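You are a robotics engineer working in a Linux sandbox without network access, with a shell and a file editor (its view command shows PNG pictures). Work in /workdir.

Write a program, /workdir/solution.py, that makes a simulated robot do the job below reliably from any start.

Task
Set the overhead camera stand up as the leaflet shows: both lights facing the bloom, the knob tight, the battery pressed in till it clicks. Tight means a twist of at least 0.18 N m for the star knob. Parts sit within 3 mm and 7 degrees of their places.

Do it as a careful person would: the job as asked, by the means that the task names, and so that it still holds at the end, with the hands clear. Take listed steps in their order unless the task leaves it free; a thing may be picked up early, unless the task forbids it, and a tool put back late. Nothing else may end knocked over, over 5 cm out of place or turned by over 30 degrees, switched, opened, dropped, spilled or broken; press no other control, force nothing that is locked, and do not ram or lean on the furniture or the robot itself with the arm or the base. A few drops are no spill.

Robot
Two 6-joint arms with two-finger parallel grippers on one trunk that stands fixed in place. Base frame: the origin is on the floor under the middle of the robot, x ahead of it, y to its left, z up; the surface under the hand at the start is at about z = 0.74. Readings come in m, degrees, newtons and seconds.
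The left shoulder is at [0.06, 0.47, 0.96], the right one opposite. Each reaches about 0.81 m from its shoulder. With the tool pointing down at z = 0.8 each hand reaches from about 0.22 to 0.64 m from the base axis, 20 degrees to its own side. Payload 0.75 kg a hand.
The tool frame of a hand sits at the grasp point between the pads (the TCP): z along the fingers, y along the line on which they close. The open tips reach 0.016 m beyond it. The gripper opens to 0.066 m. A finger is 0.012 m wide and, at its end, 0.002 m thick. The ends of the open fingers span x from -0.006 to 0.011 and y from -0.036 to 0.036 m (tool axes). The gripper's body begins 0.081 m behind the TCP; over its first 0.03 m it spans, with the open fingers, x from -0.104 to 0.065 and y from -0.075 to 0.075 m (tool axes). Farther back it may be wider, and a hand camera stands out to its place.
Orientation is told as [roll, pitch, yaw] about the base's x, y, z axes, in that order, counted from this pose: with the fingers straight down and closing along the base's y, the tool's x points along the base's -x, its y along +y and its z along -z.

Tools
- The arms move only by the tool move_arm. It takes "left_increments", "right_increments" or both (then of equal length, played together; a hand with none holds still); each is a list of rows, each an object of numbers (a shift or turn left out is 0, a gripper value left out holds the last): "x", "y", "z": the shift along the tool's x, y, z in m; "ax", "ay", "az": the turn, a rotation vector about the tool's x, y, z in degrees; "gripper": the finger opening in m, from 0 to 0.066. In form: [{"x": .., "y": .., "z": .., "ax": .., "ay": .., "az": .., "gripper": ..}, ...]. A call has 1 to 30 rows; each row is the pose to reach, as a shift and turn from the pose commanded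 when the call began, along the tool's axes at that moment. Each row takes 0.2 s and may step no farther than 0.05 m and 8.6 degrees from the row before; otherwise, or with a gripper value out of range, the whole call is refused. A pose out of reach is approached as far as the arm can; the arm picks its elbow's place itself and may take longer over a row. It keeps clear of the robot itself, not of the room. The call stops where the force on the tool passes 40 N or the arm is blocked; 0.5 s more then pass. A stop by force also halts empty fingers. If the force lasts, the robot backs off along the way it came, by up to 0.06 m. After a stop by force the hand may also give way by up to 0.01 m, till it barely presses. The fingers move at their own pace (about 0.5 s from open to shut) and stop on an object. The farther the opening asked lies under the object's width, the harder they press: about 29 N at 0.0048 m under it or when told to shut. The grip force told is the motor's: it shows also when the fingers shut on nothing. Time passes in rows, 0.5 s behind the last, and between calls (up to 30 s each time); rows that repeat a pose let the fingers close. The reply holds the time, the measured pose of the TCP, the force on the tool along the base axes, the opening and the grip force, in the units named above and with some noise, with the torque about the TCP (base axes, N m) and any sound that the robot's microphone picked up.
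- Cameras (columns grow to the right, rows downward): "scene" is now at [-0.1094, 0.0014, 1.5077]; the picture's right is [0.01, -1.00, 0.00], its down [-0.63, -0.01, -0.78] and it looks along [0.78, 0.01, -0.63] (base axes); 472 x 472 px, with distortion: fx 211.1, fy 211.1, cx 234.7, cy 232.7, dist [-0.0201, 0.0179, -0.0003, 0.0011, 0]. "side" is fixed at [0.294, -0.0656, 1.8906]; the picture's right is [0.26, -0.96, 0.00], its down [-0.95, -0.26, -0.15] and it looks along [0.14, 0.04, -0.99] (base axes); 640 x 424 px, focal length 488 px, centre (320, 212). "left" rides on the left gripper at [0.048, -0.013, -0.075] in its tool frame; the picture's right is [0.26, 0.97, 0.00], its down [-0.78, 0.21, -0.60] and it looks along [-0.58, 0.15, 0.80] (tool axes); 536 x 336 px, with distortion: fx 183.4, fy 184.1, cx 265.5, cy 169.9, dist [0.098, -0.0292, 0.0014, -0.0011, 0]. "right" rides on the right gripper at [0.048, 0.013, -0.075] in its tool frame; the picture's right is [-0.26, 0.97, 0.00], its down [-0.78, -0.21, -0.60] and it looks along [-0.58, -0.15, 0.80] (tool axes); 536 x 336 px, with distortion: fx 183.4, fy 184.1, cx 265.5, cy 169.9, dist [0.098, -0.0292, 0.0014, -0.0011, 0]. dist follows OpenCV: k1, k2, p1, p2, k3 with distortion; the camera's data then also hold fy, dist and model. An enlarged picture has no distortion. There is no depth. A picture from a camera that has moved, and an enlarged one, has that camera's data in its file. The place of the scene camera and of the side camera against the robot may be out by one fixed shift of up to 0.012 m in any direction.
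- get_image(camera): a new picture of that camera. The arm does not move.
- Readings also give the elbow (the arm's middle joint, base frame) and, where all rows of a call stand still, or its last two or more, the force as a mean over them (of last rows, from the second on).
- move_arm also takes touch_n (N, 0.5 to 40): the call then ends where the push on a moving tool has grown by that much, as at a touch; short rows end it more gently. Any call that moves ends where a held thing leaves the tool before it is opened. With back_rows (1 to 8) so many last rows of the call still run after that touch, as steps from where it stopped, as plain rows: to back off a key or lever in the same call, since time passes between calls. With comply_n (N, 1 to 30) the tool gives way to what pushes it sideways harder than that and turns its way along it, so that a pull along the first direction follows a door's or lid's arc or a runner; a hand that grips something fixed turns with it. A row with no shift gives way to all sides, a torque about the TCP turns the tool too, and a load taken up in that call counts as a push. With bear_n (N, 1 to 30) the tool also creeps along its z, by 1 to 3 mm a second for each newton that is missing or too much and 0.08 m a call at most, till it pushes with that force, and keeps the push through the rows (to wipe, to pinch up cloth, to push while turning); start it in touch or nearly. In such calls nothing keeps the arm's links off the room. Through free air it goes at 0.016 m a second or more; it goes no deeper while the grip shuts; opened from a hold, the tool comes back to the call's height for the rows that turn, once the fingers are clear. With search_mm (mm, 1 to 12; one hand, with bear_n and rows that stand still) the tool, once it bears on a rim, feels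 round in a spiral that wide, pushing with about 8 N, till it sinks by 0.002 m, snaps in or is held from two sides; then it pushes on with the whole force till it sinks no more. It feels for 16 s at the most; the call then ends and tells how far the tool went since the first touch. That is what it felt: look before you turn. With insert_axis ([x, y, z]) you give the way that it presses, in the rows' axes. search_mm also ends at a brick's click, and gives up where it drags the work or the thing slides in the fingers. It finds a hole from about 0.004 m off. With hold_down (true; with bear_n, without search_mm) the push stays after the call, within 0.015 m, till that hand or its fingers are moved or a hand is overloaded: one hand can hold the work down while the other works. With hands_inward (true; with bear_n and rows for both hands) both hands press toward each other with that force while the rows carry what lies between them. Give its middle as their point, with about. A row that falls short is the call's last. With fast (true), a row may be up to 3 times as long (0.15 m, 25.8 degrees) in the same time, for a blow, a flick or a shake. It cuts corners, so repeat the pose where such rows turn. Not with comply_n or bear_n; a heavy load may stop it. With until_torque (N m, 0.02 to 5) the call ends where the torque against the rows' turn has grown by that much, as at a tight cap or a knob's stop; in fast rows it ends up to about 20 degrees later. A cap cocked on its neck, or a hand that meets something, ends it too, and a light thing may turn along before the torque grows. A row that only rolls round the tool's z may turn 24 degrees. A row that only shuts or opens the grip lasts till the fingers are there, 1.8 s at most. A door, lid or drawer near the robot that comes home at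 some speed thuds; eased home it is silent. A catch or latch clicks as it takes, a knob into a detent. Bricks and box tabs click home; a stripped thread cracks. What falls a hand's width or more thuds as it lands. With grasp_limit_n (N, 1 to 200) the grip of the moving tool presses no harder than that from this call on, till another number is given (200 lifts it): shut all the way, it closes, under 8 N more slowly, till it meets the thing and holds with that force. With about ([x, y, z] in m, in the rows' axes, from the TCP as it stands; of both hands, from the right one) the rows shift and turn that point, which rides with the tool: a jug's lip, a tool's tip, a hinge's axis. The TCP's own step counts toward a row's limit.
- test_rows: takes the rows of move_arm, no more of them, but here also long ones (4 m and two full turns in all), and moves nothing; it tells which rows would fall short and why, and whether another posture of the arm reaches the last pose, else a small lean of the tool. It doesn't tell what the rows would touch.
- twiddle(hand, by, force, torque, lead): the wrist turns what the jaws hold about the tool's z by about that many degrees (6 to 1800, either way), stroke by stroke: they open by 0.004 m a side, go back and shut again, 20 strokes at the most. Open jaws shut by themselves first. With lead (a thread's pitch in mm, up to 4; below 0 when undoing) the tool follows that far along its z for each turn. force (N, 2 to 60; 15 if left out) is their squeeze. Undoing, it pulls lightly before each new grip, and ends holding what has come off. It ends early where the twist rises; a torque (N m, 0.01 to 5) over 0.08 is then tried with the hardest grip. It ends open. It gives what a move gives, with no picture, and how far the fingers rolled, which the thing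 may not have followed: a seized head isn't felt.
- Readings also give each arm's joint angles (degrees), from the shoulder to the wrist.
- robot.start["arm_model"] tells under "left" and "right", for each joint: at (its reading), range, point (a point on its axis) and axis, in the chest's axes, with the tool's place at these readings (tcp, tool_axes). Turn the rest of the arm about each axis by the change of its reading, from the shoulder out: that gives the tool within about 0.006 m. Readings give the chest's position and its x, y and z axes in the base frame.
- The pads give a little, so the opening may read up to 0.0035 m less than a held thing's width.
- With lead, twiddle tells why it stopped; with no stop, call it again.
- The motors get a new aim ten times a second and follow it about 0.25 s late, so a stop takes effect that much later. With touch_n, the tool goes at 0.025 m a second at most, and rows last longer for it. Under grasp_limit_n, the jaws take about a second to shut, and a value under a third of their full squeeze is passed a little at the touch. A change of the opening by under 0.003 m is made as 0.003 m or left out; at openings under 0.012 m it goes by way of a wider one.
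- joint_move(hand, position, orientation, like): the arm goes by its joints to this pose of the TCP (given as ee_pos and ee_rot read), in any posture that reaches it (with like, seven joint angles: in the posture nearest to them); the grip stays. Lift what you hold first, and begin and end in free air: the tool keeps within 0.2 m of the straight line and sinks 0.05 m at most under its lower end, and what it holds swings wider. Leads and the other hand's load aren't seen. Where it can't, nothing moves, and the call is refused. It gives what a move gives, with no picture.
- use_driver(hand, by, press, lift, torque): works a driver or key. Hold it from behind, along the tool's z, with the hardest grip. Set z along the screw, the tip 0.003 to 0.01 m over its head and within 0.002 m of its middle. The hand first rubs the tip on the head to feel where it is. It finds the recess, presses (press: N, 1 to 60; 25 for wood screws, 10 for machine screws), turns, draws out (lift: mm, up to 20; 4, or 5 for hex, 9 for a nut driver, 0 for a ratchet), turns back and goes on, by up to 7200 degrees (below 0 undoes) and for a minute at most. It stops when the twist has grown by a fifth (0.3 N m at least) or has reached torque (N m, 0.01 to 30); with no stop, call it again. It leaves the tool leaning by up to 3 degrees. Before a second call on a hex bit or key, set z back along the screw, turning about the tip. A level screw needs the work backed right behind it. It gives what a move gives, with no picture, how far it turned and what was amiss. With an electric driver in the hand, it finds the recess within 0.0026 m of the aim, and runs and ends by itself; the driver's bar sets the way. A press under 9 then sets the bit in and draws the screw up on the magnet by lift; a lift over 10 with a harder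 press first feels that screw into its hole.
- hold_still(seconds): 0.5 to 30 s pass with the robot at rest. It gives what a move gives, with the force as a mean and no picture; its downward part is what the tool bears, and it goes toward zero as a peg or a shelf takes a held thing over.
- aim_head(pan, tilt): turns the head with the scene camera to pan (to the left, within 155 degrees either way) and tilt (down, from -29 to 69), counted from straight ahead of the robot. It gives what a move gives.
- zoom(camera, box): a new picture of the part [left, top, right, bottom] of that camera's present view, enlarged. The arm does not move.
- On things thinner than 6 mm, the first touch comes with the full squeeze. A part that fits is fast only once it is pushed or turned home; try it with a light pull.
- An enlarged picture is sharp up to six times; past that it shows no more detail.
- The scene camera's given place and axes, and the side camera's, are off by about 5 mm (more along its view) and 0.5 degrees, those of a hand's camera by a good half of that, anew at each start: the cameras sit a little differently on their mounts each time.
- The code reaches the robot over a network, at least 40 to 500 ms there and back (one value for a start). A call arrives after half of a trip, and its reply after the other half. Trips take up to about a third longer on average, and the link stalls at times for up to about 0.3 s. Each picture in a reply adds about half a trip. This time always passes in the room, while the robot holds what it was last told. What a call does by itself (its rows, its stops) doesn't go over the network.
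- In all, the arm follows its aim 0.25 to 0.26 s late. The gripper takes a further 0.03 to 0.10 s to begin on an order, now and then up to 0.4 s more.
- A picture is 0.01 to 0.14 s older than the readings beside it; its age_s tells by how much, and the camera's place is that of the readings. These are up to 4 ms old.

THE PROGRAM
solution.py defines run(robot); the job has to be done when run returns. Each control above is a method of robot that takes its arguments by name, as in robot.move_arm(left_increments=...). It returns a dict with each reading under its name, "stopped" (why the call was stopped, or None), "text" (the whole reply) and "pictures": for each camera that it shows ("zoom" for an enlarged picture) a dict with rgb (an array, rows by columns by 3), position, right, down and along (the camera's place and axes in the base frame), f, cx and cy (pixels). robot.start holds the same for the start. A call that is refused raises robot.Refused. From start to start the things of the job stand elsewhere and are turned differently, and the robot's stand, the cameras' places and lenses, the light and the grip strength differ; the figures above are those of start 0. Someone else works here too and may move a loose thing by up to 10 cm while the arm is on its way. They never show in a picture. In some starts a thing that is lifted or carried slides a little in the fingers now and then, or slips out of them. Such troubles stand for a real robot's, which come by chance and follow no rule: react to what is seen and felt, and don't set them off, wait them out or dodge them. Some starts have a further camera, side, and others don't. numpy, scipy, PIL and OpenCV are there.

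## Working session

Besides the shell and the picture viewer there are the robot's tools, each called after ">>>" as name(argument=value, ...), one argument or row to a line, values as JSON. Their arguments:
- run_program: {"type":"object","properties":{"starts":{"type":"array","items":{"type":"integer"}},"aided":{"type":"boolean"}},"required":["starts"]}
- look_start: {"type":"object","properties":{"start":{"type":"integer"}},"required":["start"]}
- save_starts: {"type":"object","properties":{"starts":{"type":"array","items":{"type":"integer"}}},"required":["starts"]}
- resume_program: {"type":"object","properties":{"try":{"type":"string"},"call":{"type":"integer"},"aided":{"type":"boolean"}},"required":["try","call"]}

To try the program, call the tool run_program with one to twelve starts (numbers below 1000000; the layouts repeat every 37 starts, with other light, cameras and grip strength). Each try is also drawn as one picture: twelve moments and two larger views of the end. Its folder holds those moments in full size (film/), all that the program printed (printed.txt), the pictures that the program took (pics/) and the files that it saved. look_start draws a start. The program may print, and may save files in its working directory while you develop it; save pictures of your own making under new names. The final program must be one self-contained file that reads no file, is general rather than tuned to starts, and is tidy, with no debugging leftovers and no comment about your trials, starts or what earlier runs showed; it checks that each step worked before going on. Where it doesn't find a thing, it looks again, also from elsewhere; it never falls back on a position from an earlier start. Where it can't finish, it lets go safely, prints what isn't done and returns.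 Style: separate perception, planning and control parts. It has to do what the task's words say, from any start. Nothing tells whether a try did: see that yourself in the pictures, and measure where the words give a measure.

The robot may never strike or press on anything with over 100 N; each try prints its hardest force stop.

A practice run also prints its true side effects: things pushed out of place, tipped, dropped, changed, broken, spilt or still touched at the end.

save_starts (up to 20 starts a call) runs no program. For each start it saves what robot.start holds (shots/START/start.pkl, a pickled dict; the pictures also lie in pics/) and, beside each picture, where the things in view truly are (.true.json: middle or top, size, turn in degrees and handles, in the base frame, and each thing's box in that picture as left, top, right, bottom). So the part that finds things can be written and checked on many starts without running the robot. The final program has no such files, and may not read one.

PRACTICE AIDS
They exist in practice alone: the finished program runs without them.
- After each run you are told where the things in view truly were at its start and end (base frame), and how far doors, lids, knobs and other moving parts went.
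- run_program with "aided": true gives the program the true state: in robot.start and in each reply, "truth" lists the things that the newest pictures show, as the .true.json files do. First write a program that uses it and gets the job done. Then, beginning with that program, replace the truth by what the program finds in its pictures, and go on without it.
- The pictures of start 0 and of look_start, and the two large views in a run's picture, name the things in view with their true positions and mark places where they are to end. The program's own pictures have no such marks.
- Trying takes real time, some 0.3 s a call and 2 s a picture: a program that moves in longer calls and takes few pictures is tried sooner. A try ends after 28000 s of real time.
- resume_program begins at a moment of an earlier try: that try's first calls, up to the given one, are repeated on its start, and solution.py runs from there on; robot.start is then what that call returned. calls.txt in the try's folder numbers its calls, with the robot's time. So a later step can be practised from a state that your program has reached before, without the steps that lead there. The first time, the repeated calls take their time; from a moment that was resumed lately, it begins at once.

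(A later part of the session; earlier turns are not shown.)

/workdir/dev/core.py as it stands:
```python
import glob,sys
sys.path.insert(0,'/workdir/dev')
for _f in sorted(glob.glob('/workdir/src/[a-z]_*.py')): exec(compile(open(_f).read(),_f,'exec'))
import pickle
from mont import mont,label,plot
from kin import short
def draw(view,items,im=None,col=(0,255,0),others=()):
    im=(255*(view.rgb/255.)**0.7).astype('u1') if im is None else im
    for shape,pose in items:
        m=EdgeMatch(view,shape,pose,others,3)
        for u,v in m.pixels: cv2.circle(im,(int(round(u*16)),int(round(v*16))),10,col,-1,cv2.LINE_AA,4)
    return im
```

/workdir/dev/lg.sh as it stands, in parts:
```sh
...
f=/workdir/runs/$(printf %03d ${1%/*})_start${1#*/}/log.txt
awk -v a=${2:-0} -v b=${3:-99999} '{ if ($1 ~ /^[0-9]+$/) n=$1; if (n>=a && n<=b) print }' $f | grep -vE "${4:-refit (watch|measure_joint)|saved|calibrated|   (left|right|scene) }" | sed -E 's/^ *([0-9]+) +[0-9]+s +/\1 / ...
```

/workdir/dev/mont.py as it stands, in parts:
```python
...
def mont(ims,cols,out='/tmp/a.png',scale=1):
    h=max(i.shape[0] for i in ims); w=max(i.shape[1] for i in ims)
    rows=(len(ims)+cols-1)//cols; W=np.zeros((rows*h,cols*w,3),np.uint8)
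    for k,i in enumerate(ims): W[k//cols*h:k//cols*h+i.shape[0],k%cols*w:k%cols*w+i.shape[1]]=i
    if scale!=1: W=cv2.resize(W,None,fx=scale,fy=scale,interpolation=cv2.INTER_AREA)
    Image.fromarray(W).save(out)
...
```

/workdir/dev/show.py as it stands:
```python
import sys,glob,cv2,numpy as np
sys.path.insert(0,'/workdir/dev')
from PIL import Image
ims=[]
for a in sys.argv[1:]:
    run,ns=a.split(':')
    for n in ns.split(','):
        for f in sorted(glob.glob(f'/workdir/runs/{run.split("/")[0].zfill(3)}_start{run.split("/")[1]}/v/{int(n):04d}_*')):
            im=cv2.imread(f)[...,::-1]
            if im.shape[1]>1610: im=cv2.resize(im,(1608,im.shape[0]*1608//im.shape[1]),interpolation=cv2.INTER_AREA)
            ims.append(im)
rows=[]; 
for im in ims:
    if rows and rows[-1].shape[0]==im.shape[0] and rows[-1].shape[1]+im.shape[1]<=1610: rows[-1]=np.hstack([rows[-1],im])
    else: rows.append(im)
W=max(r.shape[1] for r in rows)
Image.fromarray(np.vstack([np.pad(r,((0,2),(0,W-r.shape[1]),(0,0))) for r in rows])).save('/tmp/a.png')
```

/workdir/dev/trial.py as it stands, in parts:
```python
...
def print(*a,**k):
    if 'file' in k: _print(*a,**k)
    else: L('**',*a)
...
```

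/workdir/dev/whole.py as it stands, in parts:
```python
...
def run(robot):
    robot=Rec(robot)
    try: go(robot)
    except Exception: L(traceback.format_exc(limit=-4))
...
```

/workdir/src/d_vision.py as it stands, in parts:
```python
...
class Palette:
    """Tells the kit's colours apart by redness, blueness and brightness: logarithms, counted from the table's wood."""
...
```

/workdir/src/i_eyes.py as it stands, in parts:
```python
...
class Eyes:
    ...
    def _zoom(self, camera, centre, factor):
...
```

```bash
cd /workdir; python3 dev/show.py 22/9:293,319,322 22/22:195,199,256,263; grep -E "^(52[0-9]|5[3-6][0-9]) " runs/022_start22/moves.txt | cut -c1-150
```

```text
521 884.6 move_arm left 5 {} [0.4062, 0.055, 0.9497] [3.6, -2.3, 6.7] [0.14, 0.22, -0.01] 0.0305 33.0
522 885.6 move_arm left 2 {} [0.4058, 0.055, 0.9516] [-2.5, 3.8, -3.2] [0.04, 0.09, 0.02] 0.0305 33.2
523 890.4 move_arm left 21 {'bear_n': 5} [0.4079, 0.0548, 0.9484] [-0.9, 0.4, 3.2] [0.04, 0.23, 0.06] 0.0305 33.0
524 891.2 joint_move left 0 {} [0.408, 0.0548, 0.9483] [3.8, -5.2, 1.9] [-0.04, 0.14, -0.05] 0.0305 32.7
525 892.6 move_arm left 3 {} [0.4082, 0.055, 0.9484] [5.2, -4.5, 1.6] [0.07, 0.18, -0.01] 0.0456 0.1
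526 896.0 move_arm left 14 {} [0.4074, 0.055, 0.9477] [-1.1, 1.7, -2.7] [-0.12, -0.12, -0.01] 0.0456 0.0
527 899.4 move_arm left 8 {'grasp_limit_n': 12} [0.4074, 0.055, 0.9478] [3.6, -3.9, -0.3] [-0.02, 0.11, 0.0] 0.0312 10.2
528 904.0 move_arm left 20 {'until_torque': 0.12} [0.4076, 0.0555, 0.9481] [6.4, -7.0, 1.3] [0.05, 0.2, 0.05] 0.0312 10.0
529 905.4 move_arm left 3 {'grasp_limit_n': 200} [0.4075, 0.0554, 0.9482] [3.0, -4.1, -0.3] [0.0, 0.06, 0.03] 0.0461 0.1
530 908.8 move_arm left 14 {} [0.4066, 0.0553, 0.9475] [-4.0, 6.2, -3.5] [-0.11, -0.02, -0.02] 0.0461 0.1
531 912.0 move_arm left 8 {'grasp_limit_n': 12} [0.4072, 0.0544, 0.9479] [8.6, -8.5, 3.9] [0.18, 0.16, 0.04] 0.0312 9.3
532 916.8 move_arm left 21 {'until_torque': 0.12} [0.4071, 0.0556, 0.9483] [0.4, -0.2, 0.0] [0.01, 0.11, 0.02] 0.0312 10.1
533 918.2 move_arm left 3 {'grasp_limit_n': 200} [0.4073, 0.0554, 0.9486] [-3.3, 5.0, -1.9] [-0.11, 0.0, 0.01] 0.0461 0.1
534 921.6 move_arm left 14 {} [0.407, 0.0542, 0.95] [3.4, -4.8, 1.8] [0.1, 0.1, 0.01] 0.0461 0.1
535 925.2 move_arm left 8 {'grasp_limit_n': 12} [0.4072, 0.0534, 0.9501] [5.5, -6.3, 3.6] [0.06, 0.23, -0.01] 0.031 9.9
536 930.5 move_arm left 21 {'until_torque': 0.12} [0.4082, 0.0557, 0.95] [0.3, -0.3, -0.4] [0.1, 0.02, 0.05] 0.03 9.8
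537 931.9 move_arm left 3 {'grasp_limit_n': 200} [0.4086, 0.0554, 0.9491] [7.1, -8.0, 2.9] [0.13, 0.15, 0.01] 0.0461 0.2
538 935.3 move_arm left 14 {} [0.4081, 0.0557, 0.9494] [4.7, -4.4, 0.4] [0.1, 0.02, 0.02] 0.0461 0.0
539 939.0 move_arm left 8 {'grasp_limit_n': 12} [0.4078, 0.0544, 0.9521] [3.2, -4.0, 2.1] [0.21, 0.03, 0.03] 0.031 9.7
540 943.8 move_arm left 20 {'until_torque': 0.12} [0.4084, 0.055, 0.9519] [2.2, -2.6, 1.0] [-0.18, -0.03, 0.01] 0.0302 10.1
541 945.2 move_arm left 3 {'grasp_limit_n': 200} [0.4082, 0.0551, 0.9513] [6.8, -8.2, 2.5] [0.18, 0.11, 0.03] 0.0463 0.0
542 948.5 move_arm left 14 {} [0.4071, 0.0563, 0.951] [-6.5, 9.4, -4.1] [-0.07, -0.12, -0.02] 0.0463 0.1
543 952.0 move_arm left 8 {'grasp_limit_n': 12} [0.4074, 0.055, 0.9526] [-4.9, 5.8, -0.3] [-0.15, -0.07, -0.04] 0.0302 9.8
544 956.8 move_arm left 21 {'until_torque': 0.12} [0.4078, 0.0554, 0.9527] [-1.0, 2.0, 0.4] [-0.05, 0.0, 0.01] 0.0302 9.8
545 958.2 move_arm left 3 {'grasp_limit_n': 200} [0.4078, 0.0553, 0.9528] [-1.9, 3.5, -1.3] [-0.12, 0.02, 0.0] 0.0463 0.1
546 961.7 move_arm left 14 {} [0.4071, 0.055, 0.9521] [-1.3, 1.7, -1.2] [0.06, -0.02, -0.01] 0.0463 0.2
547 964.9 move_arm left 8 {'grasp_limit_n': 12} [0.407, 0.0544, 0.9534] [1.8, -2.6, 2.3] [0.19, 0.07, 0.01] 0.0302 10.1
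548 970.2 move_arm left 21 {'until_torque': 0.12} [0.4083, 0.0553, 0.9538] [0.1, 0.5, -0.1] [-0.06, 0.02, 0.06] 0.0302 10.0
549 971.6 move_arm left 3 {'grasp_limit_n': 200} [0.4084, 0.0552, 0.9539] [-2.3, 3.7, -1.8] [-0.15, -0.06, -0.03] 0.0463 0.0
550 975.1 move_arm left 14 {} [0.4077, 0.0554, 0.9537] [-2.0, 2.5, -1.9] [-0.05, -0.02, -0.04] 0.0463 0.0
551 978.5 move_arm left 8 {'grasp_limit_n': 12} [0.4074, 0.0548, 0.9539] [-1.9, 3.0, -0.7] [-0.15, -0.06, -0.01] 0.0302 9.9
552 981.4 move_arm left 21 {'until_torque': 0.12} [0.4051, 0.0549, 0.952] [-4.5, 3.5, -0.4] [-0.07, -0.08, -0.11] 0.03 9.0
553 982.2 joint_move left 0 {} [0.4047, 0.0551, 0.9521] [-1.2, 1.4, -0.1] [-0.22, 0.01, -0.04] 0.03 10.5
554 983.4 move_arm left 3 {'grasp_limit_n': 200} [0.4046, 0.0551, 0.952] [8.0, -8.8, 5.7] [0.27, 0.15, -0.05] 0.0293 31.4
555 984.6 move_arm left 3 {} [0.4046, 0.0555, 0.9522] [4.8, -6.8, 3.3] [-0.06, 0.06, -0.01] 0.0293 31.1
556 985.9 move_arm left 3 {} [0.403, 0.0563, 0.9524] [-2.5, 3.6, -2.1] [0.22, 0.1, -0.01] 0.0286 29.5
557 987.1 move_arm left 3 {} [0.4031, 0.0561, 0.9524] [-0.1, 0.4, 1.5] [0.16, 0.04, 0.05] 0.0283 28.2
558 988.2 move_arm left 3 {} [0.403, 0.0561, 0.9524] [0.0, -0.4, 1.2] [0.15, 0.04, 0.09] 0.0283 27.9
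559 989.5 move_arm left 3 {} [0.4029, 0.0561, 0.9524] [-0.6, 0.1, 1.0] [0.08, -0.04, 0.11] 0.0281 27.6
560 990.6 move_arm left 3 {} [0.4028, 0.0562, 0.9524] [-1.8, 1.4, -1.0] [-0.02, -0.14, 0.12] 0.0278 26.6
561 992.4 move_arm left 3 {} [0.4027, 0.0563, 0.9524] [-1.1, 1.6, -0.3] [-0.01, -0.09, 0.08] 0.0276 32.2
562 993.6 move_arm left 3 {} [0.4028, 0.0566, 0.9524] [0.2, 0.3, 0.6] [0.07, 0.0, 0.17] 0.0276 31.7
563 994.8 move_arm left 3 {} [0.4032, 0.0568, 0.9526] [-4.1, 5.7, -1.8] [-0.05, -0.08, 0.13] 0.0276 32.1
564 996.7 move_arm left 3 {} [0.4012, 0.0565, 0.9525] [-2.9, 2.8, -1.6] [-0.12, -0.09, -0.01] 0.0 25.7
565 997.5 joint_move left 0 {} [0.4005, 0.057, 0.9525] [-1.7, 2.1, -2.5] [-0.06, -0.06, 0.0] 0.0 25.8
566 999.7 move_arm left 8 {} [0.3982, 0.0573, 0.9921] [-9.8, 14.1, -5.5] [-0.18, -0.11, 0.0] 0.0 25.7
567 1004.3 move_arm left 20 {} [0.2495, 0.5275, 1.1515] [5.3, 1.2, 4.6] [0.13, -0.17, -0.01] 0.0 26.0
568 1005.9 move_arm left 3 {} [0.2485, 0.5274, 1.1513] [5.7, -0.5, 6.0] [0.06, -0.03, 0.02] 0.066 0.0
569 1012.4 move_arm right 29 {} [0.247, -0.533, 1.1523] [5.3, -0.8, 4.7] [-0.14, -0.16, -0.02] 0.0658 0.0
```

View /tmp/a.png

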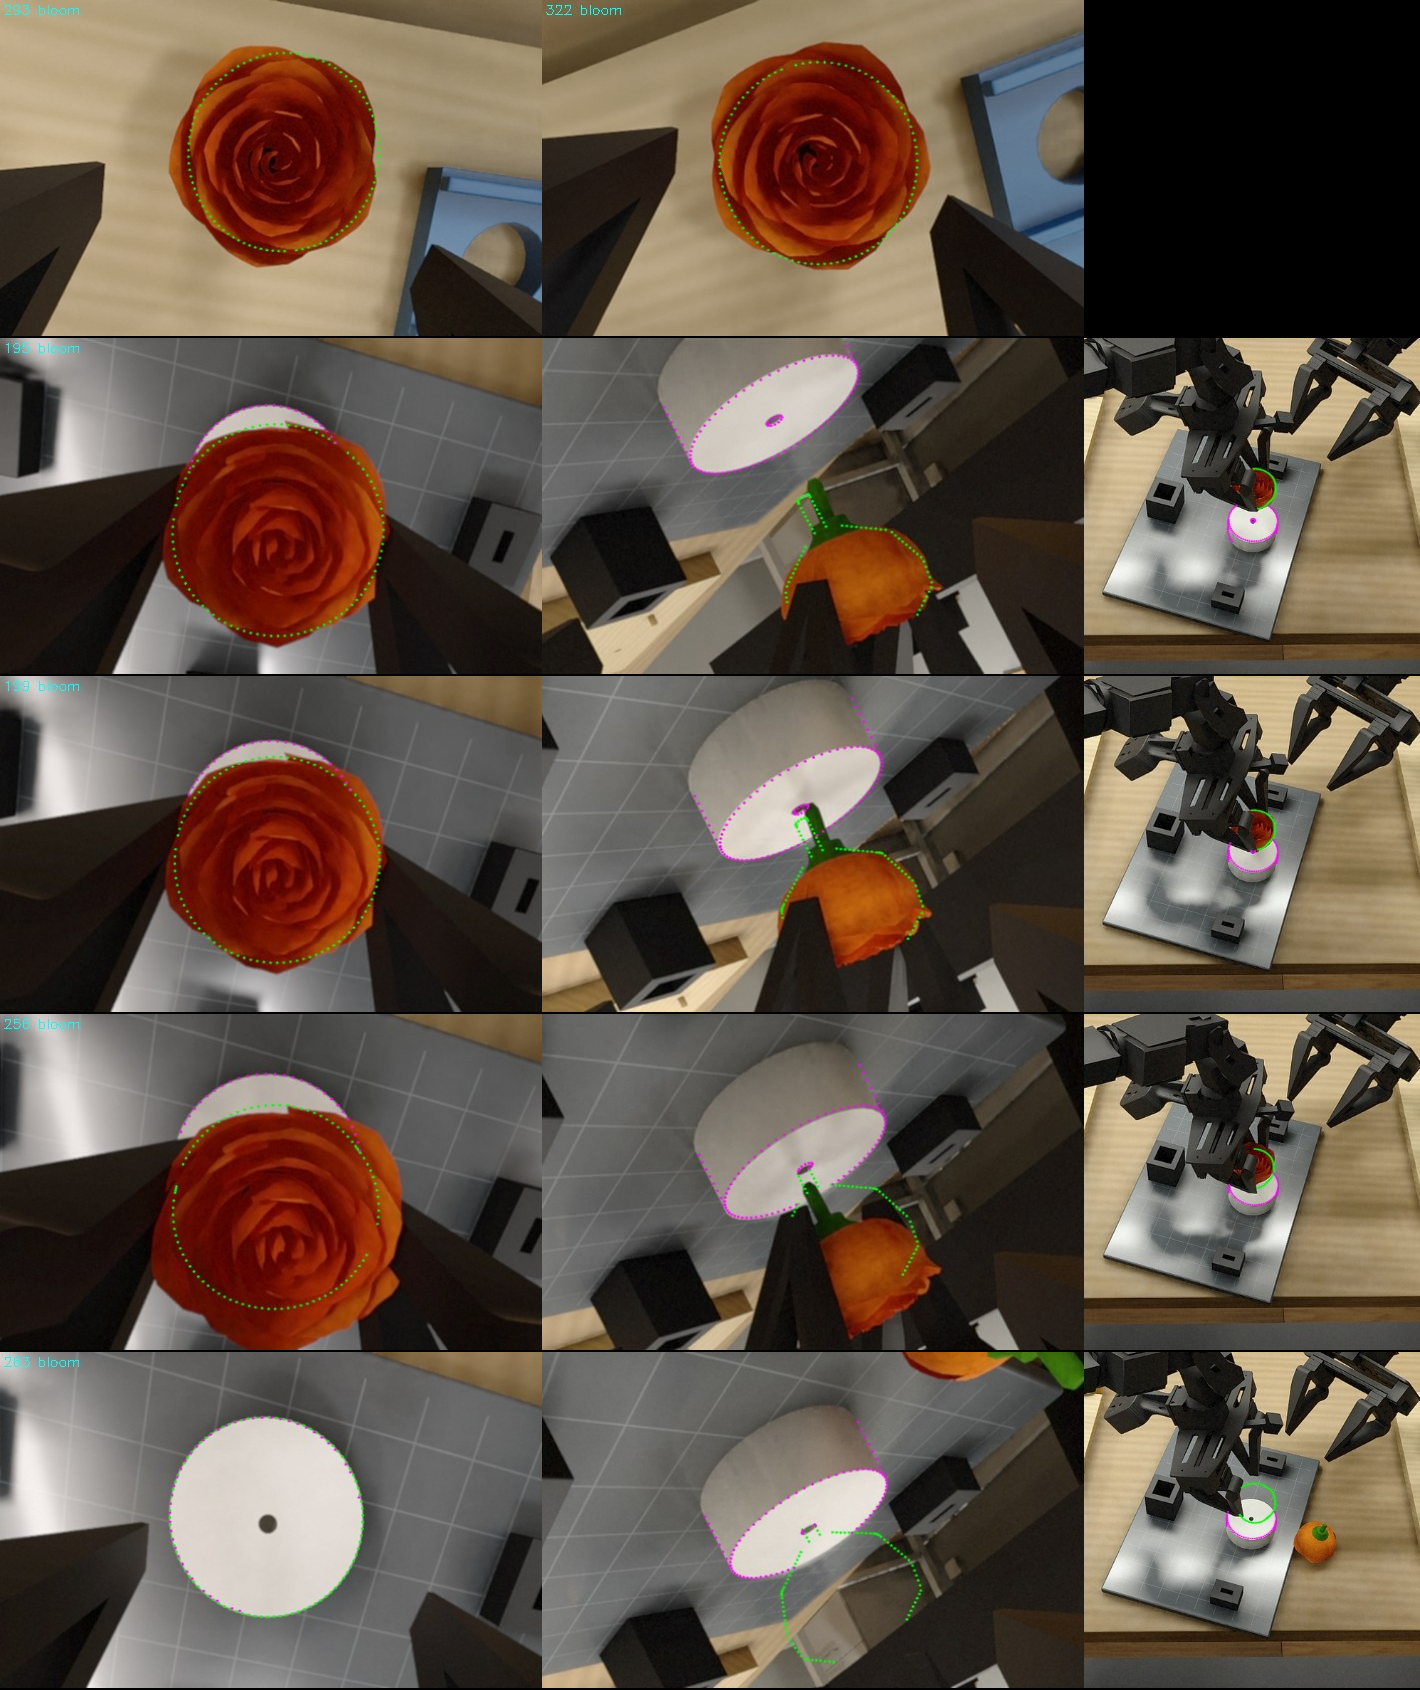

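```bash
cd /workdir; grep "refit" runs/022_start22/log.txt | awk '{print $1,$4,$5,$7,$8,$9}' | tr '\n' ';' | sed 's/measure_//g' | fold -w 2000; echo; ls runs/022_start22/pics | grep -E "^(19[0-9]|29[0-9])" | head; python3 - <<'E'
import glob,cv2,sys,numpy as np
sys.path.insert(0,'dev')
from mont import mont
fs=sorted(glob.glob('runs/022_start22/pics/*.png')); print(len(fs),fs[100:104])
E
```

```text
96 watch 0.94 base s0.92 n320;98 watch 0.73 base s0.92 n293;133 watch 1.34 plinth s0.96 n128;135 watch 1.29 plinth s0.94 n127;140 load 1.27 plinth s0.89 n129;147 joint 1.55 plinth s0.92 n457;151 joint 1.57 plinth s0.94 n251;161 joint 1.56 plinth s0.95 n250;168 joint 1.27 plinth s0.95 n291;180 watch 0.56 bloom s0.52 n91;182 watch 0.53 bloom s0.48 n91;187 load 0.30 bloom s0.64 n167;195 joint 0.00 bloom s0.51 n384;199 joint 0.10 bloom s0.51 n230;206 joint 0.10 bloom s0.48 n209;217 joint 0.07 bloom s0.49 n226;228 joint 0.06 bloom s0.52 n221;239 joint -0.06 bloom s0.50 n216;245 joint -0.11 bloom s0.48 n213;256 joint -0.21 bloom s0.29 n200;263 joint -0.16 bloom s0.44 n255;273 watch 0.86 light s0.89 n274;275 watch 0.90 light s0.87 n291;281 load 0.82 light s0.85 n483;289 joint 0.60 light s0.79 n1454;293 joint 0.68 light s0.81 n843;303 joint 0.68 light s0.79 n808;310 joint 0.82 light s0.84 n855;323 watch 1.56 light s0.82 n255;325 watch 1.52 light s0.83 n250;331 load 1.31 light s0.81 n432;334 load 1.28 light s0.80 n457;348 watch 1.35 light s0.82 n254;350 watch 1.23 light s0.81 n255;358 load 0.92 light s0.78 n454;366 joint 0.67 light s0.84 n906;370 joint 0.61 light s0.80 n415;375 joint 0.71 light s0.78 n383;382 joint 0.55 light s0.80 n380;394 watch 0.35 column s0.81 n166;396 watch 0.29 column s0.79 n121;401 load 0.36 column s0.84 n366;409 joint 0.35 column s0.84 n588;413 joint 0.40 column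 s0.89 n305;420 joint 0.40 column s0.90 n266;427 joint 0.41 column s0.91 n223;436 watch 1.43 boom s0.90 n304;438 watch 1.30 boom s0.90 n290;445 load 1.29 boom s0.90 n639;452 joint 0.84 boom s0.92 n1130;456 joint 0.89 boom s0.94 n592;466 joint 0.90 boom s0.92 n592;473 joint 0.91 boom s0.92 n594;480 joint 0.90 boom s0.94 n694;489 watch 0.95 knob s0.83 n159;491 watch 0.93 knob s0.86 n156;497 load 0.70 knob s0.72 n192;506 joint 0.52 knob s0.73 n635;510 joint 0.34 knob s0.72 n338;520 joint 0.33 knob s0.73 n333;
190_zoom.json
190_zoom.png
195_zoom.json
195_zoom.png
196_zoom.json
196_zoom.png
197_zoom.json
197_zoom.png
290_zoom.json
290_zoom.png
280 ['runs/022_start22/pics/224_zoom.png', 'runs/022_start22/pics/225_zoom.png', 'runs/022_start22/pics/226_zoom.png', 'runs/022_start22/pics/227_zoom.png']
```

```bash
cd /workdir; python3 - <<'E'
import glob,cv2,sys,numpy as np
sys.path.insert(0,'dev')
from core import *
ims=[]
for n in (191,192,193,194,195,196,197,198,199):
    f=f'runs/022_start22/pics/{n}_zoom.png'
    import os
    if os.path.exists(f): print(n,cv2.imread(f).shape)
a=cv2.imread('runs/022_start22/pics/196_zoom.png')[...,::-1]
p=Palette(a); 
big=cv2.resize(a[100:336,180:440],None,fx=3,fy=3,interpolation=cv2.INTER_CUBIC)
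g=(p.tones[...,0]<-0.3)&(p.tones[...,1]<0.05)
print(np.percentile(p.tones[g],(5,50,95),axis=0))
m=np.dstack([p['petal'],g,p['red']])*255
mont([(255*(big/255.)**0.7).astype('u1'),cv2.resize(m.astype('u1')[100:336,180:440],None,fx=3,fy=3)],2)
E
```

```text
195 (332, 536, 3)
196 (332, 536, 3)
197 (472, 472, 3)Traceback (most recent call last):
  File "<stdin>", line 13, in <module>
    return _quantile_unchecked(
        a, q, axis, out, overwrite_input, method, keepdims, weights)
    return _ureduce(a,
                    func=_quantile_ureduce_func,
    ...<5 lines>...
                    overwrite_input=overwrite_input,
                    method=method)
    r = func(a, **kwargs)
    result = _quantile(arr,
                       quantiles=q,
    ...<2 lines>...
                       out=out,
                       weights=wgt)
    slices_having_nans = np.isnan(arr[-1, ...])
                                  ~~~^^^^^^^^^
IndexError: index -1 is out of bounds for axis 0 with size 0
```

```bash
cd /workdir; cat > dev/pic.py <<'E'
import cv2,glob,json
def pic(run,call):
    d='/workdir/runs/%03d_start%s'%(int(run.split('/')[0]),run.split('/')[1])
    k=sum(1 for l in open(d+'/calls.txt') if l.split()[0].isdigit() and int(l.split()[0])<=call and l.split()[-1] in('zoom','get_image'))
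    f=sorted(glob.glob(d+'/pics/*.png')); f=[x for x in f if not x.split('/')[-1].startswith('000')]
    return cv2.imread(f[k-1])[...,::-1].copy()
E
python3 - <<'E'
import glob,cv2,sys,numpy as np
sys.path.insert(0,'dev')
from core import *
from pic import pic
ims=[]
for n in (192,198):
    a=pic('22/22',n)
    p=Palette(a); 
    big=cv2.resize(a[100:336,180:440],None,fx=3,fy=3,interpolation=cv2.INTER_CUBIC)
    g=(p.tones[...,0]<-0.3)&(p.tones[...,1]<0.05)
    if g.any(): print(np.percentile(p.tones[g],(5,50,95),axis=0))
    m=np.dstack([p['petal'],g,p['red']])*255
    ims+=[(255*(big/255.)**0.7).astype('u1'),cv2.resize(m.astype('u1')[100:336,180:440],None,fx=3,fy=3)]
mont(ims,2)
E
```

```text
[[-0.99986815 -1.37527637 -1.371364  ]
 [-0.88351297 -1.15169406 -1.11951852]
 [-0.38104379 -0.54582813 -0.83176873]]
[[-0.94757036 -1.3104454  -1.36900382]
 [-0.86425155 -1.11229181 -1.10450602]
 [-0.38496946 -0.12202616 -0.8393177 ]]
```

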